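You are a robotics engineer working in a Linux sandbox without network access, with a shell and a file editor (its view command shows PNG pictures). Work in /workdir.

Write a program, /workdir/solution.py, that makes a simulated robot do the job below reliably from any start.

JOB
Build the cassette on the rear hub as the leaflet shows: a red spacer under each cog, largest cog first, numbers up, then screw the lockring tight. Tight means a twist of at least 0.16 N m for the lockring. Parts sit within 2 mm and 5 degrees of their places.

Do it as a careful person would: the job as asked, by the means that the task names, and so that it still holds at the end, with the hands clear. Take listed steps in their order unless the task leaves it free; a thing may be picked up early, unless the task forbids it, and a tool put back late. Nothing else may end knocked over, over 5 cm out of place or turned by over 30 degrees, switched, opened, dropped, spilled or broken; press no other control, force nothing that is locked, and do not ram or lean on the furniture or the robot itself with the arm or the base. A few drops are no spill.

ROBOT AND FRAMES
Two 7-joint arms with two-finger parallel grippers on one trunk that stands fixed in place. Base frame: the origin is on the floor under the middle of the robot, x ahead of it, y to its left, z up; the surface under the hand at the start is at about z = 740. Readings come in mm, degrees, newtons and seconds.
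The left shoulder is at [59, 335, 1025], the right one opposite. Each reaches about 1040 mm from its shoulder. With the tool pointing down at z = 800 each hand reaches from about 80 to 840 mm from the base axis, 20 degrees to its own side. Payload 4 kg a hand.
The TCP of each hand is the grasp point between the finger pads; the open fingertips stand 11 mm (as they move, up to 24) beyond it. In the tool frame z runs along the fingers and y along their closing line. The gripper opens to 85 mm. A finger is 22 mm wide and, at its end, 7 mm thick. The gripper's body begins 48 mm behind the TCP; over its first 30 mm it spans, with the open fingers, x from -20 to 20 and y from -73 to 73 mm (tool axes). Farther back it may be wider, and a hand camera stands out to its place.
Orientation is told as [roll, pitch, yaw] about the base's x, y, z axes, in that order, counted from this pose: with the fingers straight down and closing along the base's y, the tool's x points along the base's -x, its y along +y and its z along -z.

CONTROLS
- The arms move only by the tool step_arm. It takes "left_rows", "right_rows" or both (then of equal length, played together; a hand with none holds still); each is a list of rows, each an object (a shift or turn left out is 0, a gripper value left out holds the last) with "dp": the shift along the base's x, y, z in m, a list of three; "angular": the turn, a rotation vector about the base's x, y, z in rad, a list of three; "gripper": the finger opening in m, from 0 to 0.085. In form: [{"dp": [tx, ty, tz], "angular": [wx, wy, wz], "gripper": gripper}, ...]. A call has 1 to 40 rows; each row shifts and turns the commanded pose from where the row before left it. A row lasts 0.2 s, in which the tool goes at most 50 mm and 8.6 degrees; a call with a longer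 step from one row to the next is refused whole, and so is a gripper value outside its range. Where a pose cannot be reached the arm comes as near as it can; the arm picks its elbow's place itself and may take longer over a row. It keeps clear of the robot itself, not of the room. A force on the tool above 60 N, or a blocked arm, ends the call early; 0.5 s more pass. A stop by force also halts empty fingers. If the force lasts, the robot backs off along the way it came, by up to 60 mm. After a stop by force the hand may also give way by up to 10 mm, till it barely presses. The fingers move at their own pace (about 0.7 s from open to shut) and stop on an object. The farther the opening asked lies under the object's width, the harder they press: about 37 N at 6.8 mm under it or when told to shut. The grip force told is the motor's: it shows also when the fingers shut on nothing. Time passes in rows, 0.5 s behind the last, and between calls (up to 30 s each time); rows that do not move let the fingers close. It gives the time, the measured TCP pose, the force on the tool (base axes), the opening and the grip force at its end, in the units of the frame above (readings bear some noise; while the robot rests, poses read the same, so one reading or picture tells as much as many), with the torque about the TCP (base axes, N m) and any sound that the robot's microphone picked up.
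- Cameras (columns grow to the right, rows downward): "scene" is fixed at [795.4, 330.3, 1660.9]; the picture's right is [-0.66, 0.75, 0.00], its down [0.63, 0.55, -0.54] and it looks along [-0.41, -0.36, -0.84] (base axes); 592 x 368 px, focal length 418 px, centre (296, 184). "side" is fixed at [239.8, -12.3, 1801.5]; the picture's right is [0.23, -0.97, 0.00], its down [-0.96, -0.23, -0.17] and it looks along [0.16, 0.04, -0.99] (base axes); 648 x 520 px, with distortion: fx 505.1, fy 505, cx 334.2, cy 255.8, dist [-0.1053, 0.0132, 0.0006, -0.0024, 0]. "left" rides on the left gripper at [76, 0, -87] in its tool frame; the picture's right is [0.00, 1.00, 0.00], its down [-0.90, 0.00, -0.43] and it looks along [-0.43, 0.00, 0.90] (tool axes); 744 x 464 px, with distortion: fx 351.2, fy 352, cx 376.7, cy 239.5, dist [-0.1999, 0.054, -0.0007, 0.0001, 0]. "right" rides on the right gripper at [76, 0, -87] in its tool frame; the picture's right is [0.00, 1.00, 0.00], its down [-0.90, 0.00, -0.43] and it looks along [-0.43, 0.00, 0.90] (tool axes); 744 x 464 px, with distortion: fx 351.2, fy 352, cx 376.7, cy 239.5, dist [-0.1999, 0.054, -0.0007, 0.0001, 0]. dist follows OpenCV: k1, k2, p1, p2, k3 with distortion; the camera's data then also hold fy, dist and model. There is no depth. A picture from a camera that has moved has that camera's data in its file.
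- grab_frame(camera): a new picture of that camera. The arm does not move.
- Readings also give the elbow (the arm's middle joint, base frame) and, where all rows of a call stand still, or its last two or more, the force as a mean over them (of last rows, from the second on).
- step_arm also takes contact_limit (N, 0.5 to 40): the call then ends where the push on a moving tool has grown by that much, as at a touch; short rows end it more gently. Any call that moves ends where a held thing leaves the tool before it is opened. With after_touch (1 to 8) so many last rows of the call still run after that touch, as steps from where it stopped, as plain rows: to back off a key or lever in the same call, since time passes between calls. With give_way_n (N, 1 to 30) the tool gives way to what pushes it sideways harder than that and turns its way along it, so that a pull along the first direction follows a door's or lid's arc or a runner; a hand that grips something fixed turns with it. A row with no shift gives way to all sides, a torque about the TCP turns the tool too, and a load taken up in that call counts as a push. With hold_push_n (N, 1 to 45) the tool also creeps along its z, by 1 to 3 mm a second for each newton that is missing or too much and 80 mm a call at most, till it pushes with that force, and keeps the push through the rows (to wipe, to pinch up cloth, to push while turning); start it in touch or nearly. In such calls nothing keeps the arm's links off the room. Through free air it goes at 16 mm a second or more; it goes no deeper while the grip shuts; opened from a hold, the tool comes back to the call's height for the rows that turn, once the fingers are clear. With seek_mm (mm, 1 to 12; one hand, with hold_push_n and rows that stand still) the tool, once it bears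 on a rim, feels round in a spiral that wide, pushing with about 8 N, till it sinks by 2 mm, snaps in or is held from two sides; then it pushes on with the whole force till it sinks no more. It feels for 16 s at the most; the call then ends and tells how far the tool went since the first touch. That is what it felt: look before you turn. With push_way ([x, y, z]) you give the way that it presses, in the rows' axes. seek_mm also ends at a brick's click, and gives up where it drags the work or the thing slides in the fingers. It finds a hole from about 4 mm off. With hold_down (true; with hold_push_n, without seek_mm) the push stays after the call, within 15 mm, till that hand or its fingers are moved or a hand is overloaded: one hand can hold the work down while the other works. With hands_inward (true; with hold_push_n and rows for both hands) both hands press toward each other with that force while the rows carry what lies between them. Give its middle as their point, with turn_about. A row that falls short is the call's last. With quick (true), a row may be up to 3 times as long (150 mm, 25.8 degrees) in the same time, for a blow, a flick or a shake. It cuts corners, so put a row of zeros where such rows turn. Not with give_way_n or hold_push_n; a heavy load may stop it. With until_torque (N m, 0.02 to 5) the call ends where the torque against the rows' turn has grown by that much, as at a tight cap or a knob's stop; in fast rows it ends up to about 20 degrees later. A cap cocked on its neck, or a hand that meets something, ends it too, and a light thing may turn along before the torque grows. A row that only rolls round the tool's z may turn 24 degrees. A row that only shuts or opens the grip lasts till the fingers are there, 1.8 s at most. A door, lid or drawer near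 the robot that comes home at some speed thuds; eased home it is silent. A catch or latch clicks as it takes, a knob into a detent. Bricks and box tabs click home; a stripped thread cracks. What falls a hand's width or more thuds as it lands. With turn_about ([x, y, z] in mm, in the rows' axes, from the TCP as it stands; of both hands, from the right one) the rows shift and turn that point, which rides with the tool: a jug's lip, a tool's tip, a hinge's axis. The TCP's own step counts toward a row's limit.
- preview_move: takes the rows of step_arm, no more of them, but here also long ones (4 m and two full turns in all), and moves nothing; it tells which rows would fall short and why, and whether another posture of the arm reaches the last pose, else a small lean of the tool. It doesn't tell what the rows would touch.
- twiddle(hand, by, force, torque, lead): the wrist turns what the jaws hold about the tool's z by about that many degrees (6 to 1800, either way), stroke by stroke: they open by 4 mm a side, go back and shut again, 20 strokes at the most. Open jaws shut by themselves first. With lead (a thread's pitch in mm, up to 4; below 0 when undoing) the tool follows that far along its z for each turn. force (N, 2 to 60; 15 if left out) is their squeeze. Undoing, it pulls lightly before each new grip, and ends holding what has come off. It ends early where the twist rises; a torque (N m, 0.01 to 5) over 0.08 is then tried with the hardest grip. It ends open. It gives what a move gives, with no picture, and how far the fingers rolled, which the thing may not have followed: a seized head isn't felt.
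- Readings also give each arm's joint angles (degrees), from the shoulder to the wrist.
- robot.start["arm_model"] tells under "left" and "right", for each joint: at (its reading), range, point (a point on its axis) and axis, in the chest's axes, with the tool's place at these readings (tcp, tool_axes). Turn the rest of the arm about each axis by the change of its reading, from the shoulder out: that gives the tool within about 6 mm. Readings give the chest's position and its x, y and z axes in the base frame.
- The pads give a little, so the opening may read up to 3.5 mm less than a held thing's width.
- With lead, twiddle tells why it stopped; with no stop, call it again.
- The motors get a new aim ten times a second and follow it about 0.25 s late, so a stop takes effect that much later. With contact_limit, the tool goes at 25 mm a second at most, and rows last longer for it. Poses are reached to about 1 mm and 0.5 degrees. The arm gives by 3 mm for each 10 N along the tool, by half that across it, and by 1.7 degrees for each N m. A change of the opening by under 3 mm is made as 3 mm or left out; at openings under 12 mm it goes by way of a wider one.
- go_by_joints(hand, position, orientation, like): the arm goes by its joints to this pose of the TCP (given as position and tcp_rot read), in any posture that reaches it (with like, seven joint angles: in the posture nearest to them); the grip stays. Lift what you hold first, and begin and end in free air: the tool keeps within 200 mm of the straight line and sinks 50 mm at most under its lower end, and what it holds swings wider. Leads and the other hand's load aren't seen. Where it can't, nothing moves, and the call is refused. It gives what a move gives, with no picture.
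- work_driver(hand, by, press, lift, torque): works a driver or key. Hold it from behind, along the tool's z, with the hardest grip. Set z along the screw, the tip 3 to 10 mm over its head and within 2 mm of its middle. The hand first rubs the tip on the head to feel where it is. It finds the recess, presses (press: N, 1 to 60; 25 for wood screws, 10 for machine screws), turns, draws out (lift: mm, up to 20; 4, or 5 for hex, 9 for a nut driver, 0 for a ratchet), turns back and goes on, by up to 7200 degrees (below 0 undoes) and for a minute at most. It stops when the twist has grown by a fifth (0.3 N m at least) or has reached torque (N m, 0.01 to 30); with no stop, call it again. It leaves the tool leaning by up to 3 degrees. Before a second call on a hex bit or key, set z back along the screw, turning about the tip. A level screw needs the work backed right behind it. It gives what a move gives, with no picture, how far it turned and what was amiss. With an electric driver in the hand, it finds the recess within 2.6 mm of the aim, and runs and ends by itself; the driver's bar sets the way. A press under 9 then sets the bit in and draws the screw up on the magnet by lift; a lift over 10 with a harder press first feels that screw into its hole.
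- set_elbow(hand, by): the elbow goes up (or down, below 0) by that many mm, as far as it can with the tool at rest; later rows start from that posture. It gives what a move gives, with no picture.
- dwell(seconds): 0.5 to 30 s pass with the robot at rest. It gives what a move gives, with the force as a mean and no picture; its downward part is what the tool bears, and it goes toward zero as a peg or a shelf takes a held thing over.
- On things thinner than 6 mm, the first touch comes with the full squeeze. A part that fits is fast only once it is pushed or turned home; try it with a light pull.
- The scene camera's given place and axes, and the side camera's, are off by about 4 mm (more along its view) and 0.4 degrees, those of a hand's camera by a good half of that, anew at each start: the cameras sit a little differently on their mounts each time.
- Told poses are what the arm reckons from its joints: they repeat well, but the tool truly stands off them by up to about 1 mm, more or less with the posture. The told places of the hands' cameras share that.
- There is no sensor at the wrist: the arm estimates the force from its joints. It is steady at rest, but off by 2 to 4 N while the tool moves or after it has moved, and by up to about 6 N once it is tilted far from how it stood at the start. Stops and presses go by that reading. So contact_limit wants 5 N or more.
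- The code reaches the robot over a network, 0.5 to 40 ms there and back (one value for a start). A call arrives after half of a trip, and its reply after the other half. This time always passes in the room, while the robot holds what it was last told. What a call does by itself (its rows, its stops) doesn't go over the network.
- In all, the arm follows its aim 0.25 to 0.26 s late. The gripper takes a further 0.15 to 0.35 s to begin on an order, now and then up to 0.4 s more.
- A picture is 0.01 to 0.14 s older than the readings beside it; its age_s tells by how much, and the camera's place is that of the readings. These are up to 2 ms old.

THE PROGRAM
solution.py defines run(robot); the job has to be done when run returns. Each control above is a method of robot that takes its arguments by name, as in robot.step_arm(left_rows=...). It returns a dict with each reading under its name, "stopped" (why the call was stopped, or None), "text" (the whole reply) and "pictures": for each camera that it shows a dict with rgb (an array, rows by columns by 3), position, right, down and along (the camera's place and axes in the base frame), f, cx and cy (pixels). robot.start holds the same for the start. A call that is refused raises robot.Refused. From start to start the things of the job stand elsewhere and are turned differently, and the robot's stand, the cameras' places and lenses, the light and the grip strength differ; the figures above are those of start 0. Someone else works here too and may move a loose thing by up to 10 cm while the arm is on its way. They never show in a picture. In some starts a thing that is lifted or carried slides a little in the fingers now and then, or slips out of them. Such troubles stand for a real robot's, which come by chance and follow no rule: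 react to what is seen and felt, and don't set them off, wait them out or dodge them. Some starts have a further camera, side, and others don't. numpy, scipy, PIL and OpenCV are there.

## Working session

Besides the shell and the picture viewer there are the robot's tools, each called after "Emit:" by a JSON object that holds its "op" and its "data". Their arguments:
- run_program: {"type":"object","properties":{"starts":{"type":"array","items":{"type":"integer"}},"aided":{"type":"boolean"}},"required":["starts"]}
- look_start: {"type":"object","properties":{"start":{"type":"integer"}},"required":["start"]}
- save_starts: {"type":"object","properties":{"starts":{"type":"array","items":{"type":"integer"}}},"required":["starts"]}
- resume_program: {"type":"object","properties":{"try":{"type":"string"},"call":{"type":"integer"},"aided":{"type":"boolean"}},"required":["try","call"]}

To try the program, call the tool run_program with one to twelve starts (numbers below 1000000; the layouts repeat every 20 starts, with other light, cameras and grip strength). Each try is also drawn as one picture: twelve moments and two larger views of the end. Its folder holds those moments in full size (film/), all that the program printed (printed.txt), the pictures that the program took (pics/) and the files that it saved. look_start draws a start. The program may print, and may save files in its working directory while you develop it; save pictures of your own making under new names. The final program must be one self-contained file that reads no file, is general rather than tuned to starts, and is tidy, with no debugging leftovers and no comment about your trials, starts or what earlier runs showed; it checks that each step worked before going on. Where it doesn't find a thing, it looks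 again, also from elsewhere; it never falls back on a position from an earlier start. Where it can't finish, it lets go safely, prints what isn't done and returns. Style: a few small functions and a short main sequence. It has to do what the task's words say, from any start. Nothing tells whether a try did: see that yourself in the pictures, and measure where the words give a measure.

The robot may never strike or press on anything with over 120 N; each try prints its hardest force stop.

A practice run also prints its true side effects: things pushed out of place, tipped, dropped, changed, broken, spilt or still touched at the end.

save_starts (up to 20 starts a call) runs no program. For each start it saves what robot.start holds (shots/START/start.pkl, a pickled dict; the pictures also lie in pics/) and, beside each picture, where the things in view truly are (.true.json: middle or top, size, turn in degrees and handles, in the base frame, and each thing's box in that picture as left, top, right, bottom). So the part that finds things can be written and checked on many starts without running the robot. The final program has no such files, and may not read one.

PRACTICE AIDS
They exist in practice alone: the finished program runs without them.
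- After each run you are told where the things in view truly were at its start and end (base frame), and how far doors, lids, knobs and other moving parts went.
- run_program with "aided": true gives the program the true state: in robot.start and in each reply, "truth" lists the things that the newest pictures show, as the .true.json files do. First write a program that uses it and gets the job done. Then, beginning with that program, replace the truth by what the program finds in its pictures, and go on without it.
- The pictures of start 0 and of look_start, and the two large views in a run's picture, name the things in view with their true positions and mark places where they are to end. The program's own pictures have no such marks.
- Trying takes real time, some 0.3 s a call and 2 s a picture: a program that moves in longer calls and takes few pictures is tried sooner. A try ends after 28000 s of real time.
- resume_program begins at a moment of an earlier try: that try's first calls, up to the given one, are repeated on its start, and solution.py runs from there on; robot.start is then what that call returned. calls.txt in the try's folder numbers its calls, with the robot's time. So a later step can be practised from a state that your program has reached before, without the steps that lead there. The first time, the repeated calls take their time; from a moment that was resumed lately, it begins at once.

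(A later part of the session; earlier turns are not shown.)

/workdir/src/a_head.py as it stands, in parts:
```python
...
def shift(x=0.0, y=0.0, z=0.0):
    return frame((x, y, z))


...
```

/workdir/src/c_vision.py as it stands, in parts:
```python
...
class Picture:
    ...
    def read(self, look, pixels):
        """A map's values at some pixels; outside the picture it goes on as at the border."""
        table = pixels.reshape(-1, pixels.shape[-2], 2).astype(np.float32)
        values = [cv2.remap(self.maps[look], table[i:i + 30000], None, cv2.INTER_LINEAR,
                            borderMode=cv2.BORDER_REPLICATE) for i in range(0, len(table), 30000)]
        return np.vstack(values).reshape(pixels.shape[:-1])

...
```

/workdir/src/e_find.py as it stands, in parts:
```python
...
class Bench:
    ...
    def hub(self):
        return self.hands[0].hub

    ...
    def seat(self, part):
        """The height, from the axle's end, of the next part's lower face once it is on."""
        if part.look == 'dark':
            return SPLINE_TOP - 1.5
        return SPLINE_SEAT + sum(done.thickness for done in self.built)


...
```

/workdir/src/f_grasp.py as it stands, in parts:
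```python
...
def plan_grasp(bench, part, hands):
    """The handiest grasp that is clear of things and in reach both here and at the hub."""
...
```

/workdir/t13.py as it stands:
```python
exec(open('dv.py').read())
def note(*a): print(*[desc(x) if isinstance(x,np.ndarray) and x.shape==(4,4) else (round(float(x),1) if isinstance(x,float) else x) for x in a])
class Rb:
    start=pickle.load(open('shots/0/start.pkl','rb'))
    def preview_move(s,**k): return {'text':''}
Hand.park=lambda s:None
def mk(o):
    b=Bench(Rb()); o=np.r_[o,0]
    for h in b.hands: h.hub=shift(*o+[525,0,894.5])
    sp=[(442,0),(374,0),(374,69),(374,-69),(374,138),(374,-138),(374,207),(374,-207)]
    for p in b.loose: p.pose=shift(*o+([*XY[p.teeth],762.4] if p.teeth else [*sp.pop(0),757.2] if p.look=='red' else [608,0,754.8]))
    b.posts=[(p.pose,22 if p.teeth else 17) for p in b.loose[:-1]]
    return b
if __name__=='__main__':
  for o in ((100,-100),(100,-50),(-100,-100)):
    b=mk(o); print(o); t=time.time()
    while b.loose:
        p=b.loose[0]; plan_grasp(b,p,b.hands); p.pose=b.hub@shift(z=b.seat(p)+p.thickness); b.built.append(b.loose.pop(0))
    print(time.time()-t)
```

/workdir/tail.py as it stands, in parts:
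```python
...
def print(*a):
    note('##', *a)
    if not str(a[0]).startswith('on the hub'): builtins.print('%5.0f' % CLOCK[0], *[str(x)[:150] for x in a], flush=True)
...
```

```bash
cd /workdir && cat src/b_shapes.py src/c_vision.py && cat dv.py ed.py mkres.py xlib.py x1.py; ./build.sh dev.py
```

```text
# ---------------------------------------------------------------- the parts

def circle(radius, side, wall=0.0, z=0.0, count=48):
    """Edge rows (point, normal away from the material, depth of the wall below it)."""
    out = spokes(count)
    return np.column_stack([out * radius + UP * z, out * side, np.full(count, wall)])


def cog_edges(teeth, pitch_radius):
    """Edge rows of a cog for a half-inch chain with a bore of nine splines."""
    half = np.array([[2.2, -3.25, -.57, .82], [3.55, -1.65, -.9, .44], [4.5, .5, -.93, .37]])
    gullet = np.vstack([half, half * [-1, 1, -1, 1], [0, -3.9, 0, 1]])
    rows = np.zeros((len(gullet), 7))
    rows[:, [0, 1, 3, 4]] = gullet * [1, -1, 1, -1] - [0, pitch_radius, 0, 0]

    def around(rows, count, phase=0.0):
        turns = [turn('z', (k + phase) * 360 / count)[:3, :3] for k in range(count)]
        return np.vstack([np.column_stack([rows[:, :3] @ t.T, rows[:, 3:6] @ t.T, rows[:, 6]])
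                          for t in turns])

    tip = np.array([[0, -pitch_radius - 2.5, 0, 0, -1, 0, 0]])
    return np.vstack([around(rows, teeth), around(tip, teeth, .5), circle(BORE_RADIUS, -1)])


class Part:
    """A ring-shaped part: its looks, its size, and where it was last seen."""

    def __init__(self, name, look, edges, radius, band, thickness, teeth=0):
        self.name, self.look, self.edges = name, look, edges
        self.radius, self.band, self.thickness, self.teeth = radius, band, thickness, teeth
        self.spins = [turn('z', k * 120 / teeth) for k in (0, -1, 1)] if teeth else [np.eye(4)]
        self.too_wide = 2 * radius > WIDE_OPEN
        self.pose, self.keyed = None, False       # keyed: its number was seen
        self.tried, self.doubted = [], []         # grasps tried, places where it was not


def cog(teeth):
    pitch_radius = 6.35 / np.sin(np.pi / teeth)
    return Part(f'{teeth}T cog', 'bright', cog_edges(teeth, pitch_radius), pitch_radius + 2,
                (17.1, pitch_radius - 4.1), 1.8, teeth)


def spacer(number):
    edges = np.vstack([circle(20.5, 1, 2.6), circle(17.4, -1, 2.6)])
    return Part(f'spacer {number}', 'red', edges, 20.5, (17.4, 20.5), SPACER_THICKNESS)


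def lockring():
    edges = np.vstack([circle(20.2, 1, 3.8), circle(11.1, -1, 8, count=24)])
    return Part('lockring', 'dark', edges, 20, (10.6, 20), 10)


def axle_cap():
    edges = np.vstack([circle(8.3, 1, 1.65), circle(4.7, -1, -3.4)])
    return Part('hub', 'bright', edges, 8.5, (5, 8.5), 3)


# ---------------------------------------------------------------- seeing

class Picture:
    """A camera picture, with maps that are high on metal, red, dark, green and blue things."""

    def __init__(self, shot, mount_error=np.eye(4)):
        axes = np.column_stack([shot['right'], shot['down'], shot['along']])
        self.told = frame(shot['position'], axes)
        self.pose = self.told @ mount_error
        self.focal = np.array([shot['f'], shot.get('fy', shot['f'])])
        self.centre = np.array([shot['cx'], shot['cy']])
        self.dist = shot.get('dist', np.zeros(5))
        rgb = cv2.GaussianBlur(shot['rgb'].astype(np.float32), (0, 0), .6)
        r, g, b = np.log(rgb + .4 * np.median(rgb)).transpose(2, 0, 1)
        self.maps = {'bright': (r + 2 * b) / 3, 'red': r - g, 'dark': r + 1.5 * b - 3 * g,
                     'green': g - np.maximum(r, b), 'blue': b - (r + g) / 2}

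    def pixels(self, points):
        local = (points - self.pose[:3, 3]) @ self.pose[:3, :3]
        x, y = np.moveaxis(local[..., :2] / np.maximum(local[..., 2:], 1), -1, 0)
        k1, k2, p1, p2, k3 = self.dist
        r2 = np.minimum(x * x + y * y, 2.5)
        radial = 1 + r2 * (k1 + r2 * (k2 + r2 * k3))
        bent = [x * radial + 2 * p1 * x * y + p2 * (r2 + 2 * x * x),
                y * radial + 2 * p2 * x * y + p1 * (r2 + 2 * y * y)]
        return np.stack(bent, -1) * self.focal + self.centre

    def read(self, look, pixels):
        """A map's values at some pixels; outside the picture it goes on as at the border."""
        table = pixels.reshape(-1, pixels.shape[-2], 2).astype(np.float32)
        values = [cv2.remap(self.maps[look], table[i:i + 30000], None, cv2.INTER_LINEAR,
                            borderMode=cv2.BORDER_REPLICATE) for i in range(0, len(table), 30000)]
        return np.vstack(values).reshape(pixels.shape[:-1])

    def plan_view(self, look, middle, half, cell):
        """The map as seen from straight above on a level square, and that square's points."""
        steps = np.arange(-half, half + cell / 2, cell)
        grid = np.stack(np.meshgrid(steps, steps, 0, indexing='ij'), -1)[:, :, 0] + middle
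        pixels = self.pixels(grid)
        inside = ((pixels > 0) & (pixels < self.maps[look].shape[::-1])).all(-1)
        return np.where(inside, self.read(look, pixels), np.median(self.maps[look])), grid


def ring_spots(picture, part, middle, half, count):
    """The places near a point that look most like a ring of the part's colour and size."""
    cell = part.band[0] / 11
    view, grid = picture.plan_view(part.look, middle, half + 1.3 * part.radius, cell)
    band = cv2.dilate(view, np.ones((3, 3)))
    radii = np.array([np.mean(part.band), .5 * part.band[0], 1.3 * part.radius]) / cell
    score = 0
    for way in spokes(16)[:, :2]:
        on, inside, outside = (np.roll(layer, -np.round(way * radius).astype(int), (0, 1))
                               for layer, radius in zip((band, view, view), radii))
        score = score + np.tanh(3 * (on - inside)) + np.tanh(3 * (on - outside))
    score = cv2.GaussianBlur(score, (0, 0), 1)
    peaks = (score == cv2.dilate(score, np.ones((9, 9))))
    peaks &= np.abs(grid - middle).max(-1) <= half
    return grid[peaks][np.argsort(-score[peaks])[:count]]


def edge_steps(picture, part, poses, reach):
    """For each pose and edge point: how sharply the map falls across it, at 13 offsets."""
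    points = apply(poses, part.edges[:, :3])
    normals = apply(poses, part.edges[:, 3:6]) - poses[:, None, :3, 3]
    axis = poses[:, None, :3, 2]
    sight = points - picture.pose[:3, 3]
    wall_shows = (sight * normals).sum(-1) * (sight * axis).sum(-1) > 0
    points = points - axis * (wall_shows * part.edges[:, 6])[..., None]
    here = picture.pixels(points)
    per_mm = picture.pixels(points + normals) - here
    pixel = np.linalg.norm(sight, axis=-1).mean() / picture.focal[0]
    offsets = np.linspace(-4 / 3, 4 / 3, 17) * max(reach, 2.5 * pixel)
    values = picture.read(part.look, here[:, :, None] + per_mm[:, :, None] * offsets[:, None])
    across = np.cross(np.cross(axis, normals), sight)
    across /= np.linalg.norm(across, axis=-1, keepdims=True)
    return values[..., :-4] - values[..., 4:], offsets[2:-2], points, normals, across


def fit(pictures, part, guesses, slack=(8, 8, 8, 25, 25), reach=4.0):
    """Draw each guessed pose onto the part's edges; gives the best pose and its match (0 to 1).

    slack tells how far the guesses may be off: along x, y, z and about x, y.
    """
    poses = start = np.array(guesses).reshape(-1, 4, 4)
    poses, swell = poses.copy(), np.zeros((len(poses), 1))
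    stiffness = np.diag(np.r_[slack[:3], np.radians([*slack[3:], 30]), 1] ** -2.0)
    for stage in (1, 1, .8, .6, .5, .4, .3, .25, .2, .2, .2):
        turned = Rotation.from_matrix(poses[:, :3, :3] @ start[:, :3, :3].transpose(0, 2, 1))
        drift = np.hstack([(poses - start)[:, :3, 3], turned.as_rotvec(), swell])
        matrix, pull = stiffness, -drift @ stiffness
        for picture in pictures:
            steps, offsets, points, normals, across = edge_steps(picture, part, poses, reach * stage)
            sharp = np.maximum(steps, 1e-4) ** 3 * np.exp(-(offsets / offsets[-1]) ** 2)
            found = sharp @ offsets / sharp.sum(-1) - swell
            weight = np.clip(steps.max(-1) / .25, 0, 1) ** 2 / (1 + (2.5 * found / offsets[-1]) ** 2)
            weight *= 8 / offsets[-1] ** 2
            slope = (across * normals).sum(-1, keepdims=True)
            rows = np.dstack([across, np.cross(points - poses[:, None, :3, 3], across), slope])
            matrix = matrix + np.einsum('sni,sn,snj->sij', rows, weight, rows, optimize=True)
            pull = pull + np.einsum('sni,sn->si', rows, weight * found * slope[..., 0])
        step = np.linalg.solve(matrix, pull[..., None])[..., 0]
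        poses[:, :3, :3] = Rotation.from_rotvec(step[:, 3:6]).as_matrix() @ poses[:, :3, :3]
        poses[:, :3, 3] += step[:, :3]
        swell = swell + step[:, 6:]
    match = np.mean([edge_match(picture, part, poses) for picture in pictures], 0)
    best = np.argmax(match - tilt_of(poses) / 400)
    return poses[best], match[best]


def edge_match(picture, part, poses):
    steps = edge_steps(picture, part, poses, 1.2)[0]
    own = steps[..., 5:8].max(-1) - .5 * np.maximum(steps[..., [0, -1]].max(-1), 0)
    return np.clip(own / .12, 0, 1).mean(-1)


def read_number(picture, part, pose):
    """A cog's pose turned by whole teeth to where its number is, or None if none shows."""
    height = min(6.8, .8 * (part.band[1] - part.band[0]) - .45)
    text = np.zeros((40, 140), np.uint8)
    for left, letter in zip((30, 56, 87), f'{part.teeth}T'):
        cv2.putText(text, letter, (left, 34), cv2.FONT_HERSHEY_SIMPLEX, 1.35, 255, 4)
    cell = height / 32
    blur = np.linalg.norm(pose[:3, 3] - picture.pose[:3, 3]) / picture.focal[0] / cell
    text = -cv2.GaussianBlur(text.astype(np.float32), (0, 0), max(blur, 2))[8:34, 14:126]
    down, right = np.mgrid[-17:17, -62:62] * cell
    patch = np.stack([.1 - np.mean(part.band) - down, -right, 0 * down], -1)
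    poses = [pose @ turn('z', k * 360 / part.teeth) for k in range(part.teeth)]
    scores = [cv2.matchTemplate(picture.read('bright', picture.pixels(apply(p, patch))), text,
                                cv2.TM_CCOEFF_NORMED).max() for p in poses]
    note('number', part.name, np.sort(scores)[-2:], np.argmax(scores))
    return poses[np.argmax(scores)] if max(scores) > .76 else None


import sys,glob,pickle,time,json,re
exec(''.join(open(f).read() for f in sorted(glob.glob('src/[a-z]_*.py'))))
np.set_printoptions(precision=2,suppress=True,linewidth=170)
def note(*a): pass
def desc(T): return '%s/%s'%(np.round(T[:3,3],2),np.round(Rotation.from_matrix(T[:3,:3]).as_euler('xyz',degrees=True),1))
class Run:
    def __init__(s,name):
        s.d=glob.glob('runs/'+name)[0]; s.files=[f for f in sorted(glob.glob(s.d+'/pics/*.png'),key=lambda f:int(f.split('/')[-1].split('_')[0])) if not f.split('/')[-1].startswith('000_')]
        s.log=open(s.d+'/log.txt').read().split('\n'); s.mount={}; s.hub={}
        for l in s.log:
            if ' calibration ' in l:
                v=np.array(json.loads(l[l.index('['):l.index(']')+1])); side=s.side(int(l.split()[1][1:])); s.mount[side]=shift(*v[3:6])@turn('xyz',v[6:]); s.hub[side]=shift(*v[:3])
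    def side(s,n): return s.files[n-1].split('_')[-1][:-4]
    def shot(s,n):
        f=s.files[n-1]; j=json.load(open(f[:-4]+'.json')); j={k:np.array(v) if isinstance(v,list) else v for k,v in j.items()}; j['rgb']=cv2.imread(f)[:,:,::-1].copy(); return j
    def pic(s,n):
        p=Picture(s.shot(n),s.mount.get(s.side(n),np.eye(4))); p.shot=s.shot(n); return p
def draw(pic,part,pose,size=300,zoom=.65):
    _,_,pts,_,_=edge_steps(pic,part,pose[None],1)
    uv=pic.pixels(pts[0]); c=(uv.max(0)+uv.min(0))/2; h=(uv.max(0)-uv.min(0)).max()*zoom; s=size/2/h
    M=np.array([[s,0,size/2-c[0]*s],[0,s,size/2-c[1]*s]])
    im=cv2.warpAffine((255*(pic.shot['rgb']/255)**.7).astype(np.uint8)[:,:,::-1].copy(),M,(size,size),flags=cv2.INTER_CUBIC)
    for q in (uv-c)*s+size/2: cv2.circle(im,tuple(np.round(q*8).astype(int)),8,(255,0,255),-1,cv2.LINE_AA,3)
    return im
def sheet(ims,f,cols=5):
    ims=list(ims)
    while len(ims)%cols: ims.append(ims[0]*0)
    cv2.imwrite(f,np.vstack([np.hstack(ims[i:i+cols]) for i in range(0,len(ims),cols)]))
def offsets_at(p,part,pose,reach=1.2):
    steps,off,*_=edge_steps(p,part,pose[None],reach); sh=np.maximum(steps[0],1e-4)**3
    return sh@off/sh.sum(-1),steps[0].max(-1)
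XY={21:(570,186),19:(635,90),17:(635,-88),16:(568,-190),15:(458,198),14:(462,103),13:(462,-103),12:(458,-198)}
def sub(f,*pairs):
    f=__import__('glob').glob('/workdir/src/'+f+'_*.py')[0] if len(f)==1 else f
    s=open(f).read()
    for a,b in zip(pairs[::2],pairs[1::2]):
        assert s.count(a)==1,(f,s.count(a),a); s=s.replace(a,b)
    open(f,'w').write(s)
def between(f,a,b,new):
    f=__import__('glob').glob('/workdir/src/'+f+'_*.py')[0]
    s=open(f).read(); i=s.index(a); j=s.index(b,i) if b else len(s)
    open(f,'w').write(s[:i]+new+s[j:])
# usage: mkres.py RUN x.py  -> solution.py whose _run gets a Bench calibrated as in RUN
import sys,subprocess
exec(open('dv.py').read())
R=Run(sys.argv[1]+'*')
t='''
def resumed(robot):
    robot.start=dict(robot.start); robot.start['arm_model']={s:{'point':[0,[59,335*g,0]]} for s,g in (('left',1),('right',-1))}
    bench=Bench(robot)
    for h in bench.hands: h.hub=np.array(%r[h.side]); h.mount_error=np.array(%r[h.side])
    return bench
'''%({k:v.round(5).tolist() for k,v in R.hub.items()},{k:v.round(6).tolist() for k,v in R.mount.items()})
open('tail.py','w').write(open('dev.py').read()+t+open(sys.argv[2]).read()); subprocess.call(['./build.sh','tail.py'])
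def say(h,tag): builtins.print(tag,describe(h.pose[:3,3]),h.reading('contact_force'),h.reading('finger_gap'),h.reading('grip_force'),(h.reply['stopped'] or '')[-25:])
def raw(h,rows,**k):
    h.reply=h.robot.step_arm(**{h.side+'_rows':rows},**k); return h.reply['stopped']
def shut(h,g):
    for k in range(3):
        if not raw(h,[{'gripper':g/1000},{},{}]): return
def relocate(h,part,z,yaw):
    h.travel(shift(*part.pose[:2,3],z+75)@turn('z',yaw)@TOOL_DOWN@shift(12),85); pic=h.look()
    spots=ring_spots(pic,part,np.r_[part.pose[:2,3],z],25,2)
    T,m=fit([pic],part,[shift(*s)@heading(part.pose[:,0])@sp for s in spots for sp in part.spins],(8,8,.01,.01,.01))
    part.pose=T; builtins.print('  at',describe(T),round(m,2))
def lift(h):
    for dz,n in ((1,4),(3,4),(3,4)):
        st=raw(h,[{'dp':[0,0,dz/1000]}]*n); say(h,'   up')
        if st: return False
    ok=h.reading('grip_force')>8
    if ok:
        h.look(); raw(h,[{'dp':[0,0,-.002]}]*14,contact_limit=5)
    return ok
def lay(bench, part, x, y):
    hand = bench.hand; goal = shift(x, y, 746) @ np.linalg.inv(hand.load)
    goal = hand.upright(goal[:3, 3] * [0, 0, 1] + [x, y, 0], 180 - 140 * hand.sign); goal[:2, 3] -= (goal @ hand.load)[:2, 3] - [x, y]
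    hand.travel(shift(z=30) @ goal); hand.feel(goal, 2); hand.load = None; hand.grip(hand.reading('finger_gap') + 12); hand.rise(); part.pose = None
def _run(robot):
    bench = Bench(robot); find_hub(bench); take_stock(bench)
    part = bench.loose[5]
    pick(bench, part)
    turn_over(bench, part); note('keyed', part.keyed)
    lay(bench, part, 548, 92 * bench.hand.sign)
    survey(bench); fetch(bench, part); note('keyed', part.keyed); set_down(bench, part); examine(bench, part)
    part = bench.loose[1]; examine(bench, part); hand = bench.hand
    tool = part.pose @ turn('z', 360 / 21) @ shift(28) @ TOOL_DOWN @ shift(z=5 - finger_reach(82))
    hand.travel(tool @ shift(z=-30), 85); hand.feel(tool); hand.grip(60); note('gap', hand.reading('finger_gap')); hand.load = np.linalg.inv(hand.pose) @ part.pose; hand.rise()
    lay(bench, part, 548, -95)
    survey(bench); fetch(bench, part); note('keyed', part.keyed); set_down(bench, part); examine(bench, part)
1070 solution.py
```

View /workdir/start0/pics/000_side.png

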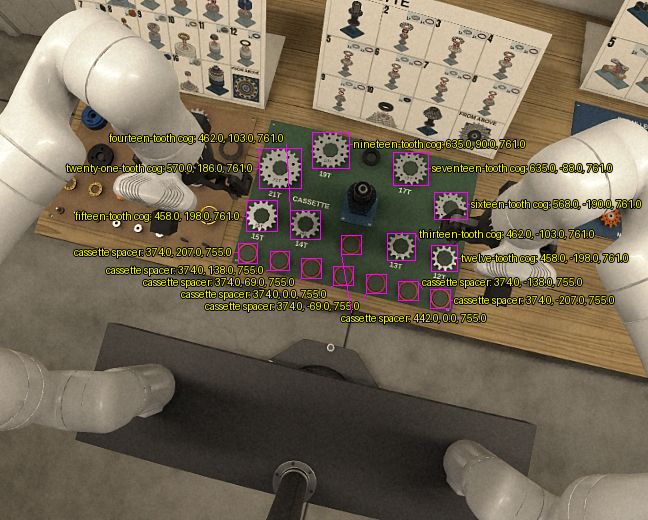

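```bash
cd /workdir && cat > t14.py <<'E'
exec(open('t13.py').read().split("if __name__")[0])
for o,l,z in (((50,50),(85,0),754.8),((-50,0),(85,0),754.8),((-100,-100),(25,85),754.8),((50,0),(25,-85),754.8),((50,0),(25,85),754.8),((100,-100),(117,0),757.6),((100,50),(117,0),757.6),((100,-50),(117,0),757.6),((100,-50),(85,0),754.8),((0,0),(117,0),757.6)):
    b=mk(o); print(o,l)
    while len(b.loose)>1:
        p=b.loose[0]; p.pose=b.hub@shift(z=b.seat(p)+p.thickness); b.built.append(b.loose.pop(0))
    p=b.loose[0]; p.pose=shift(525+o[0]+l[0],o[1]+l[1],z); plan_grasp(b,p,b.hands)
E
python t14.py
```

```text
(50, 50) (85, 0)
plan lockring across left [661.41  58.02 768.87]/[ 0. 30. 80.] cost 27.5 room -4.3
(-50, 0) (85, 0)
plan lockring across right [562.83  -0.   768.84]/[  0. -10. 180.] cost 7.1 room 5.9
(-100, -100) (25, 85)
plan lockring across right [450.49 -12.21 768.84]/[   0.  -10. -100.] cost 6.3 room 8.9
(50, 0) (25, -85)
plan lockring across right [601.41 -87.45 768.84]/[  0. -10. 120.] cost 7.3 room 7.1
(50, 0) (25, 85)
plan lockring across left [601.41  87.45 768.84]/[   0.  -10. -120.] cost 7.4 room 7.1
(100, -100) (117, 0)
plan lockring across right [ 739.17 -100.    771.64]/[  0.  10. 180.] cost 8.5 room 1.7
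(100, 50) (117, 0)
plan lockring across left [739.17  50.   771.64]/[  0.  10. 180.] cost 8.7 room 1.7
(100, -50) (117, 0)
plan lockring across right [739.17 -50.   771.64]/[  0.  10. 180.] cost 8.6 room 1.7
(100, -50) (85, 0)
plan lockring across right [711.41 -58.02 768.87]/[  0.  30. -80.] cost 34.3 room -4.3
(0, 0) (117, 0)
plan lockring across right [642.     0.   771.89]/[ -0.  -0. -40.] cost 4.0 room 6.9
```

Emit:
{"op": "run_program", "data": {"starts": [113]}}

```text
start 113: the program ran to its end; ended at 937 s after 590 calls; force stops 0; side effects: none; picture: runs/041_start113/film.png
truly, at the start (base frame, mm): cassette spacer middle [474.0, 107.0, 755.0], turned -90.0 degrees; twenty-one-tooth cog middle [670.0, 86.0, 761.0], turned -90.0 degrees; cassette spacer middle [474.0, 38.0, 755.0], turned -90.0 degrees; nineteen-tooth cog middle [735.0, -10.0, 761.0], turned -90.0 degrees; cassette spacer middle [474.0, -31.0, 755.0], turned -90.0 degrees; seventeen-tooth cog middle [735.0, -188.0, 761.0], turned -90.0 degrees; cassette spacer middle [474.0, -100.0, 755.0], turned -90.0 degrees; sixteen-tooth cog middle [668.0, -290.0, 761.0], turned -90.0 degrees; cassette spacer middle [474.0, -169.0, 755.0], turned -90.0 degrees; fifteen-tooth cog middle [558.0, 98.0, 761.0], turned -90.0 degrees; cassette spacer middle [474.0, -238.0, 755.0], turned -90.0 degrees; fourteen-tooth cog middle [562.0, 3.0, 761.0], turned -90.0 degrees; cassette spacer middle [474.0, -307.0, 755.0], turned -90.0 degrees; thirteen-tooth cog middle [562.0, -203.0, 761.0], turned -90.0 degrees; cassette spacer middle [542.0, -100.0, 755.0], turned -90.0 degrees; twelve-tooth cog middle [558.0, -298.0, 761.0], turned -90.0 degrees
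truly, at the end (base frame, mm): cassette spacer middle [625.0, -100.0, 884.0], turned -90.0 degrees; twenty-one-tooth cog middle [625.0, -100.0, 856.0], turned -91.0 degrees; cassette spacer middle [625.0, -100.0, 871.0], turned -89.0 degrees; nineteen-tooth cog middle [625.0, -100.0, 860.0], turned -90.0 degrees; cassette spacer middle [625.0, -100.0, 862.0], turned -89.0 degrees; seventeen-tooth cog middle [625.0, -100.0, 864.0], turned -90.0 degrees; cassette spacer middle [625.0, -100.0, 858.0], turned -89.0 degrees; sixteen-tooth cog middle [625.0, -100.0, 869.0], turned -91.0 degrees; cassette spacer middle [625.0, -100.0, 867.0], turned -88.0 degrees; fifteen-tooth cog middle [625.0, -100.0, 873.0], turned -90.0 degrees; cassette spacer middle [625.0, -100.0, 875.0], turned -89.0 degrees; fourteen-tooth cog middle [625.0, -100.0, 878.0], turned -90.0 degrees; cassette spacer middle [625.0, -100.0, 880.0], turned -89.0 degrees; thirteen-tooth cog middle [625.0, -99.0, 882.0], turned -90.0 degrees; cassette spacer middle [625.0, -100.0, 853.0], turned -90.0 degrees; twelve-tooth cog middle [625.0, -100.0, 887.0], turned -90.0 degrees
  670 12T cog: the grasp missed
  931 The cassette is built and the lockring is tight.
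sim 937 s, real 865 s, 96 pictures {'step_arm': 642, 'grab_frame': 99, 'preview_move': 7, 'twiddle': 69}
```

```bash
cd /workdir && grep -v -E " (number|found|cap) " runs/041_start113/log.txt | cut -c1-200 | tail -n +5
```

```text
  109 p17 stock [625.3, -99.9, 894.3]/[0.0, 0.0, 0.2] 8
  112 p17 plan spacer 1 across right [542.5, -100.4, 766.9]/[-1.0, 0.5, 0.1] cost 5.33 room 0.21
  117 p19 examine spacer 1 [541.8, -98.6, 758.1]/[-0.5, 0.3, 0.1] 1.0 [0.9961239695549011, 1.0]
  117 p19 plan spacer 1 across right [541.8, -98.6, 770.0]/[0.0, -0.0, 0.1] cost 4.57 room 1.49
  124 p19 picked [542.5, -98.5, 770.8]/[-0.4, 0.3, 0.1] 41.2 [0.8, -1.5, 1.6]
  130 p20 load [0.2, 0.6, 0.6]/[-0.1, 0.7, -0.1] 0.89
  133 p20 aim [-0.7, 0.1, -1.2]/[0.2, -0.1, -0.3]
  136 p20 depth 7.52 [-3.5, 1.9, 1.1]
  139 p20 down 34.12 [-0.4, -0.1, -37.5]/[0.3, 0.1, 0.2]
  144 p21 seated [-0.3, -0.1, 0.6]/[-0.8, -1.5, 0.1] 0.58
  144 p21 ## on the hub: spacer 1
  147 p21 plan 21T cog wedged left [688.0, 85.8, 764.2]/[0.2, -10.0, 0.2] cost 5.9 room 11.12
  153 p23 examine 21T cog [670.0, 86.0, 762.2]/[-0.0, 0.2, 0.1] 0.91 [0.8300215601921082, 0.9953703880310059]
  153 p23 plan 21T cog wedged left [689.6, 86.1, 763.8]/[0.0, -10.0, 0.1] cost 5.82 room 11.42
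  163 p23 picked [688.2, 86.6, 767.4]/[0.0, -10.1, 0.1] 86.8 [0.2, -3.5, 0.6]
  172 p24 load [-0.4, 0.7, 0.2]/[0.4, 0.8, -1.3] 0.68
  174 p24 aim [-0.8, -0.3, -2.5]/[-0.1, 0.1, -0.0]
  177 p24 depth 7.22 [-4.3, 1.9, 2.0]
  180 p24 down 33.66 [0.1, -0.0, -37.9]/[0.3, -0.2, 0.0]
  193 p25 seated [-0.4, -0.3, 0.8]/[0.0, 0.1, -1.3] 0.9
  193 p25 ## on the hub: 21T cog
  193 p25 plan spacer 2 across right [474.0, -100.7, 767.4]/[-0.4, -0.3, -0.3] cost 3.58 room 3.61
  197 p27 examine spacer 2 [473.9, -98.8, 757.9]/[-0.3, -0.0, -0.1] 1.0 [1.0, 1.0]
  197 p27 plan spacer 2 across right [473.9, -98.8, 769.8]/[-0.0, -0.0, -80.1] cost 4.33 room 3.41
  208 p27 picked [474.5, -99.1, 770.2]/[-0.1, 0.1, -79.9] 40.8 [0.6, 0.0, 2.0]
  217 p28 load [1.2, 0.2, 0.1]/[-0.7, 0.3, 0.4] 0.99
  219 p28 aim [-0.1, 0.0, -1.9]/[0.2, -0.0, 0.1]
  222 p28 depth 7.01 [0.4, -0.3, 0.5]
  225 p28 down 24.51 [-0.0, 0.4, -27.9]/[0.1, 0.1, -0.4]
  232 p29 seated [-0.0, 0.1, 0.7]/[-0.8, -1.5, 0.0] 0.57
  232 p29 ## on the hub: spacer 2
  232 p29 plan 19T cog across right [732.1, -9.8, 766.5]/[0.0, -10.3, 0.2] cost 5.36 room 18.48
  236 p31 examine 19T cog [734.3, -8.2, 762.6]/[-0.1, 0.2, 0.2] 0.68 [0.40589964389801025, 0.9576965570449829]
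  236 p31 plan 19T cog across right [733.6, -8.2, 765.7]/[0.0, -10.0, 0.2] cost 5.35 room 16.95
  243 p31 picked [733.4, -8.5, 766.4]/[0.3, -10.4, -0.3] 80.8 [0.7, 0.2, 0.1]
  251 p32 load [0.4, 0.4, -0.1]/[0.6, 0.1, 0.2] 0.66
  254 p32 aim [0.0, 0.7, -2.7]/[-0.0, 0.0, 0.3]
  256 p32 depth 0.59 [-0.9, -0.3, 9.4]
  256 p33 load [0.6, -0.3, -0.3]/[-0.2, 4.5, -0.1] 0.73
  256 p33 seen 0.86 [1.1, -0.0, -5.1]/[-0.1, 4.4, -0.5]
  264 p33 sought stopped in row 2 (right hand): it sank and bears again, or is held from two sides; the commanded pose is now the measured one
  264 p33 depth 23.64 [-0.8, -0.9, -0.3]
  266 p33 down 23.74 [-0.2, -0.5, -27.9]/[0.2, 3.7, -1.0]
  272 p34 seated [-0.3, -0.3, 0.5]/[-0.1, -0.0, -0.7] 0.79
  272 p34 ## on the hub: 19T cog
  272 p34 plan spacer 3 across right [474.6, -31.4, 767.4]/[-0.5, 3.1, -0.0] cost 3.73 room 3.61
  276 p36 examine spacer 3 [473.8, -29.7, 758.2]/[-0.4, 0.2, -0.3] 1.0 [1.0, 1.0]
  276 p36 plan spacer 3 across right [473.8, -29.7, 770.1]/[-0.0, -0.0, -0.3] cost 4.38 room 1.81
  283 p36 picked [473.7, -29.9, 770.1]/[-0.1, -0.0, -0.4] 41.2 [0.3, -0.6, 1.5]
  291 p37 load [0.8, 0.4, -0.5]/[-0.1, 1.6, -0.1] 0.91
  294 p37 aim [0.0, -0.0, -2.2]/[-0.1, -0.3, -0.1]
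  296 p37 depth 6.7 [0.4, 0.3, 0.3]
  299 p37 down 20.1 [0.4, 0.0, -23.5]/[0.1, 0.2, -0.0]
  304 p38 seated [-0.1, -0.1, 0.6]/[-1.3, -1.4, 0.1] 0.58
  304 p38 ## on the hub: spacer 3
  304 p38 plan 17T cog across right [732.3, -185.1, 769.1]/[-0.3, -10.2, -10.5] cost 6.4 room 1.37
  309 p40 examine 17T cog [734.7, -186.1, 762.7]/[-0.0, 0.1, 0.2] 0.84 [0.7431228756904602, 0.9373044371604919]
  309 p40 plan 17T cog across right [733.6, -185.9, 768.3]/[0.0, -10.0, -10.4] cost 5.53 room 3.1
  316 p40 picked [733.2, -185.4, 768.8]/[-0.2, -10.1, -10.3] 72.8 [0.0, -0.5, 1.3]
  324 p41 load [0.9, 0.7, -0.3]/[0.2, -0.1, 0.3] 0.76
  326 p41 aim [-0.1, -0.2, -2.9]/[-0.3, 0.0, 0.3]
  329 p41 depth 6.77 [0.6, 1.1, 1.1]
  331 p41 down 18.76 [0.2, 0.0, -23.0]/[0.0, -0.0, -0.2]
  336 p42 seated [-0.2, 0.0, 1.2]/[-0.1, -0.4, -0.3] 0.76
  336 p42 ## on the hub: 17T cog
  336 p42 plan spacer 4 across right [474.4, -170.1, 766.7]/[-0.9, 0.5, 0.1] cost 3.65 room 3.61
  340 p44 examine spacer 4 [473.8, -167.7, 758.5]/[-0.1, 0.3, -0.1] 1.0 [1.0, 0.9994288086891174]
  340 p44 plan spacer 4 across right [473.8, -167.7, 770.4]/[-0.0, -0.0, -80.1] cost 4.21 room 3.59
  352 p44 picked [473.7, -167.3, 771.3]/[0.1, -0.1, -80.0] 40.8 [0.4, -1.2, 0.6]
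  359 p45 load [0.5, 0.4, 0.1]/[-0.2, -0.4, -0.1] 1.0
  362 p45 aim [-0.0, -0.4, -2.5]/[0.0, -0.1, 0.2]
  364 p45 depth 7.53 [0.9, -0.1, 1.9]
  366 p45 down 16.43 [-0.1, 0.5, -19.8]/[0.0, 0.0, 0.1]
  373 p46 seated [-0.0, -0.0, 0.4]/[-0.7, -2.0, -0.0] 0.58
  373 p46 ## on the hub: spacer 4
  373 p46 plan 16T cog across right [667.6, -288.7, 769.6]/[-0.4, -0.6, -22.3] cost 3.36 room 12.43
  377 p48 examine 16T cog [668.1, -288.1, 762.9]/[0.2, 0.2, 0.2] 1.0 [1.0, 0.9962482452392578]
  377 p48 plan 16T cog across right [668.1, -288.1, 769.8]/[-0.0, -0.0, -22.3] cost 3.31 room 11.69
  384 p48 picked [668.1, -288.0, 770.4]/[0.1, 0.2, -22.5] 68.8 [1.3, -1.6, 1.8]
  393 p49 load [1.0, 0.6, -0.9]/[0.4, -1.1, 0.1] 0.84
  395 p49 aim [-0.5, 0.5, -3.0]/[-0.0, -0.1, 0.3]
  398 p49 depth 0.43 [-1.2, -0.9, 8.9]
  398 p50 load [0.4, -0.1, -0.3]/[-0.3, -0.8, 0.0] 0.82
  398 p50 seen 0.7 [1.0, 0.7, -4.9]/[-0.3, -1.0, -0.2]
  403 p50 sought stopped in row 2 (right hand): it sank and bears again, or is held from two sides; the commanded pose is now the measured one
  403 p50 depth 16.77 [-1.0, -0.5, 1.2]
  404 p50 down 16.97 [0.6, -0.7, -21.2]/[0.9, -1.8, -0.0]
  409 p51 seated [-0.3, -0.2, 0.4]/[0.0, -0.4, -0.1] 0.77
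  409 p51 ## on the hub: 16T cog
  409 p51 plan spacer 5 across right [473.5, 37.9, 766.8]/[-0.2, -0.3, 0.0] cost 5.03 room 3.61
  414 p53 examine spacer 5 [473.4, 39.2, 758.3]/[-0.2, 0.7, -0.1] 1.0 [0.999908447265625, 1.0]
  414 p53 plan spacer 5 across right [473.4, 39.2, 770.2]/[0.0, -0.0, -0.1] cost 5.63 room 2.25
  420 p53 picked [474.3, 39.3, 771.3]/[-0.3, -0.1, -0.2] 41.2 [-0.9, -2.0, 1.8]
  428 p54 load [0.7, 0.7, -0.5]/[0.0, 1.4, -0.2] 0.92
  431 p54 aim [-0.2, 0.3, -2.0]/[0.2, 0.2, -0.2]
  433 p54 depth 6.67 [1.6, 0.9, 1.0]
  435 p54 down 12.47 [-0.0, 0.1, -15.9]/[-0.3, 0.4, 0.4]
  440 p55 seated [-0.0, -0.1, 0.8]/[-1.4, -1.3, -0.1] 0.59
  440 p55 ## on the hub: spacer 5
  443 p55 plan 15T cog across left [555.3, 96.9, 771.0]/[0.4, -10.0, 12.2] cost 5.33 room 8.68
  448 p57 examine 15T cog [558.0, 97.9, 761.7]/[-0.1, 0.0, 0.2] 0.99 [0.9986799955368042, 0.9821528196334839]
  448 p57 plan 15T cog across left [556.5, 97.6, 769.5]/[0.0, -10.0, 12.2] cost 5.33 room 7.77
  455 p57 picked [556.6, 97.1, 770.5]/[0.1, -10.4, 12.3] 64.5 [0.8, -2.1, 1.9]
  464 p58 load [0.4, -0.2, 0.6]/[-0.8, -0.3, -0.0] 0.71
  466 p58 aim [0.4, -0.6, -3.0]/[0.5, 0.2, -0.0]
  469 p58 depth 7.19 [-0.5, -2.0, 2.4]
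  470 p58 down 9.69 [-0.5, -0.2, -13.9]/[-0.5, -0.1, 0.1]
  480 p59 seated [-0.5, -0.0, -0.1]/[-0.1, -0.4, 0.2] 0.82
  480 p59 ## on the hub: 15T cog
  480 p59 plan spacer 6 across right [474.6, -239.3, 766.8]/[-1.5, -0.2, -20.1] cost 3.72 room 3.61
  485 p61 examine spacer 6 [474.0, -236.5, 758.4]/[0.2, 0.4, 0.1] 1.0 [1.0, 0.9958030581474304]
  485 p61 plan spacer 6 across right [474.0, -236.5, 770.3]/[0.0, -0.0, -79.9] cost 4.11 room 3.5
  495 p61 picked [473.7, -236.9, 769.9]/[-0.4, -0.2, -79.8] 40.8 [0.5, 1.2, 0.2]
  504 p62 load [-0.1, 0.4, 0.4]/[-0.3, 0.2, 0.0] 0.98
  507 p62 aim [-0.0, 0.5, -2.2]/[0.1, 0.0, 0.1]
  509 p62 depth 6.15 [0.1, 0.8, 3.2]
  510 p62 down 6.05 [-0.2, 0.6, -9.4]/[0.1, 0.0, -0.4]
  517 p63 seated [-0.0, -0.1, 0.5]/[-0.4, -0.7, 0.0] 0.61
  517 p63 ## on the hub: spacer 6
  517 p63 plan 14T cog across right [561.1, 2.7, 772.2]/[-0.0, -0.0, 0.2] cost 3.33 room 8.23
  521 p65 examine 14T cog [561.3, 4.3, 762.9]/[-0.0, 0.5, 0.2] 1.0 [1.0, 0.9923191070556641]
  521 p65 plan 14T cog across right [561.3, 4.3, 771.7]/[0.0, -0.0, 0.2] cost 3.27 room 6.77
  528 p65 picked [561.0, 3.9, 772.2]/[-0.1, 0.1, 0.0] 60.8 [1.4, 0.2, 2.9]
  536 p66 load [1.1, 0.1, -1.3]/[-0.2, -0.8, -0.1] 0.82
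  539 p66 aim [0.5, 0.3, -1.9]/[0.2, 0.1, -0.1]
  541 p66 depth 6.99 [4.2, 0.1, 0.6]
  542 p66 down 8.28 [-0.3, 0.3, -12.5]/[-0.0, -0.6, -0.1]
  547 p67 seated [-0.4, 0.1, 0.1]/[0.2, -0.9, -0.2] 0.8
  547 p67 ## on the hub: 14T cog
  547 p67 plan spacer 7 across right [474.7, -308.9, 767.5]/[-0.9, -0.5, -19.9] cost 3.65 room 3.61
  552 p69 examine spacer 7 [474.1, -305.4, 758.6]/[-0.0, 0.2, 0.0] 1.0 [1.0, 0.998866081237793]
  552 p69 plan spacer 7 across right [474.1, -305.4, 771.6]/[0.0, -0.0, -80.0] cost 4.05 room 3.53
  562 p69 picked [473.6, -305.2, 772.7]/[0.1, 0.1, -80.2] 40.8 [0.6, 1.7, 1.8]
  571 p70 load [0.0, 0.3, 0.3]/[0.0, -0.0, -0.0] 0.98
  574 p70 aim [0.4, 0.1, -2.0]/[0.1, 0.3, 0.2]
  576 p70 depth 4.24 [0.2, 4.1, 2.8]
  576 p71 load [0.2, -0.6, -1.3]/[-0.5, -0.8, 0.5] 0.78
  576 p71 seen 5.53 [-0.1, 0.3, -8.9]/[-0.3, -0.9, 0.8]
  577 p71 down 5.73 [-0.1, 0.3, -9.1]/[-0.3, -0.9, 0.8]
  585 p72 seated [0.0, 0.1, 0.5]/[-0.8, 0.4, -0.0] 0.68
  585 p72 ## on the hub: spacer 7
  585 p72 plan 13T cog across right [562.1, -202.6, 773.5]/[-0.8, -0.3, -27.6] cost 3.45 room 4.44
  589 p74 examine 13T cog [561.8, -201.2, 763.2]/[0.4, 0.3, 0.2] 0.98 [0.994459867477417, 0.96770840883255]
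  589 p74 plan 13T cog across right [561.8, -201.2, 774.4]/[0.0, 0.0, -27.4] cost 3.3 room 4.55
  596 p74 picked [561.7, -202.0, 774.6]/[0.1, -0.1, -27.5] 56.8 [1.5, 0.6, 1.5]
  604 p75 load [1.1, -0.3, -1.7]/[-0.1, -2.0, 0.1] 0.81
  607 p75 aim [-0.2, -0.7, -3.0]/[-0.1, -0.0, -0.4]
  609 p75 depth 5.4 [1.3, -0.2, 4.0]
  610 p75 down 5.5 [0.3, 0.2, -9.7]/[0.1, -0.2, 0.1]
  615 p76 seated [-0.3, 0.3, 0.3]/[0.1, -1.2, 0.1] 0.87
  615 p76 ## on the hub: 13T cog
  618 p76 plan spacer 8 across left [470.6, 106.7, 774.2]/[0.8, -9.8, -0.1] cost 5.57 room 3.61
  623 p78 examine spacer 8 [473.9, 107.0, 756.9]/[-0.7, -0.3, 0.4] 1.0 [1.0, 0.9938525557518005]
  623 p78 plan spacer 8 across left [470.6, 106.9, 774.8]/[0.0, -10.0, 0.4] cost 5.51 room 3.58
  629 p78 picked [470.1, 107.1, 774.5]/[-0.1, -10.2, 0.4] 41.2 [0.2, -1.9, 1.5]
  637 p79 load [-0.3, 0.6, 0.7]/[-0.2, -0.9, -0.0] 0.9
  640 p79 aim [-0.4, -0.6, -1.0]/[-0.3, -0.0, 0.0]
  643 p79 depth 1.44 [-0.6, -2.5, 4.0]
  643 p80 load [1.6, -0.5, -1.2]/[0.1, 0.5, -0.0] 0.8
  643 p80 seen 2.69 [1.2, -0.4, -6.1]/[0.1, 0.9, 0.0]
  643 p80 down 2.69 [1.2, -0.4, -6.1]/[0.1, 0.9, 0.0]
  652 p81 seated [0.1, 0.0, 0.3]/[0.3, 1.7, 0.0] 0.82
  652 p81 ## on the hub: spacer 8
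  652 p81 plan 12T cog across right [558.5, -297.9, 776.8]/[-0.7, -0.8, -29.7] cost 3.39 room 4.41
  656 p83 examine 12T cog [558.0, -296.3, 763.3]/[0.6, 0.4, 0.2] 0.99 [1.0, 0.9844345450401306]
  656 p83 plan 12T cog across right [558.0, -296.3, 778.7]/[0.0, -0.0, -59.8] cost 3.57 room 4.11
  668 p83 picked [560.0, -295.2, 784.0]/[0.5, -0.1, -59.7] 41.5 [1.4, 0.7, 3.0]
  670 p83 ## 12T cog: the grasp missed
  674 p84 seated None 0.57
  683 p85 plan 12T cog across right [555.0, -299.9, 776.9]/[2.5, -3.5, -31.8] cost 4.54 room 1.95
  689 p87 examine 12T cog [555.2, -297.0, 764.0]/[1.7, -4.0, -1.6] 1.0 [1.0, 1.0]
  689 p87 plan 12T cog across right [554.1, -297.4, 779.4]/[3.4, -2.7, -31.6] cost 3.5 room 4.02
  695 p87 picked [554.6, -297.6, 779.7]/[3.4, -2.5, -31.8] 52.8 [-0.6, 0.5, 1.3]
  703 p88 load [-1.0, 1.6, -0.5]/[-0.4, -3.2, 0.1] 0.87
  706 p89 load [-0.3, 0.1, -0.3]/[0.4, 0.0, 0.1] 0.87
  708 p89 aim [0.1, -0.6, -3.6]/[0.4, 0.3, 0.3]
  710 p89 depth 2.92 [0.4, 0.6, 4.8]
  710 p90 load [0.1, -0.1, 0.5]/[-0.2, 0.3, -0.2] 0.77
  710 p90 seen 2.41 [0.4, -0.3, -6.6]/[-0.4, -0.0, -0.4]
  710 p90 down 2.41 [0.4, -0.3, -6.6]/[-0.4, -0.0, -0.4]
  716 p91 seated [0.0, -0.2, 0.2]/[-0.5, -0.2, -0.3] 0.82
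  716 p91 ## on the hub: 12T cog
  716 p91 plan lockring across right [743.7, -102.8, 769.0]/[2.6, 9.3, -100.0] cost 9.54 room -0.08
  723 p93 examine lockring [742.1, -98.3, 760.3]/[5.3, -0.2, -1.0] 0.92 [0.9512593746185303, 0.8830963969230652]
  723 p93 plan lockring across right [739.9, -97.8, 774.5]/[4.2, -6.7, -41.6] cost 7.0 room 1.15
  734 p93 picked [740.3, -98.7, 775.4]/[4.4, -6.7, -41.3] 40.0 [0.0, 1.2, 1.3]
  739 p94 load [1.4, -0.4, -2.9]/[-6.1, -1.6, -1.9] 0.94
  742 p95 load [0.0, -0.1, 0.1]/[0.1, 0.0, -1.0] 0.93
  748 p95 aim [0.1, 0.1, 5.0]/[-0.0, 0.0, 0.1]
  750 p95 down 2.02 [1.0, -0.7, 2.0]/[0.4, 0.1, 0.1]
  755 p96 seated [0.1, -0.0, -0.2]/[0.2, -0.3, -0.0] 0.73
  755 p96 ## on the hub: lockring
  801 p96 twiddle None [625.2, -98.7, 910.6]/[0.5, 0.1, 22.8] 58.8
  849 p96 twiddle None [624.0, -98.9, 911.0]/[-0.4, -0.4, 22.7] 60.0
  903 p96 twiddle the twist at the wrist rose to the torque asked for [624.7, -98.8, 911.8]/[-0.2, -0.3, 166.7] 58.8
  917 p96 twists [0.48, 0.56, 0.47, 0.43, 0.41, 0.42]
  928 p96 pressed 0.06 [-0.2, -0.2, 2.1]
  931 p96 ## The cassette is built and the lockring is tight.
```

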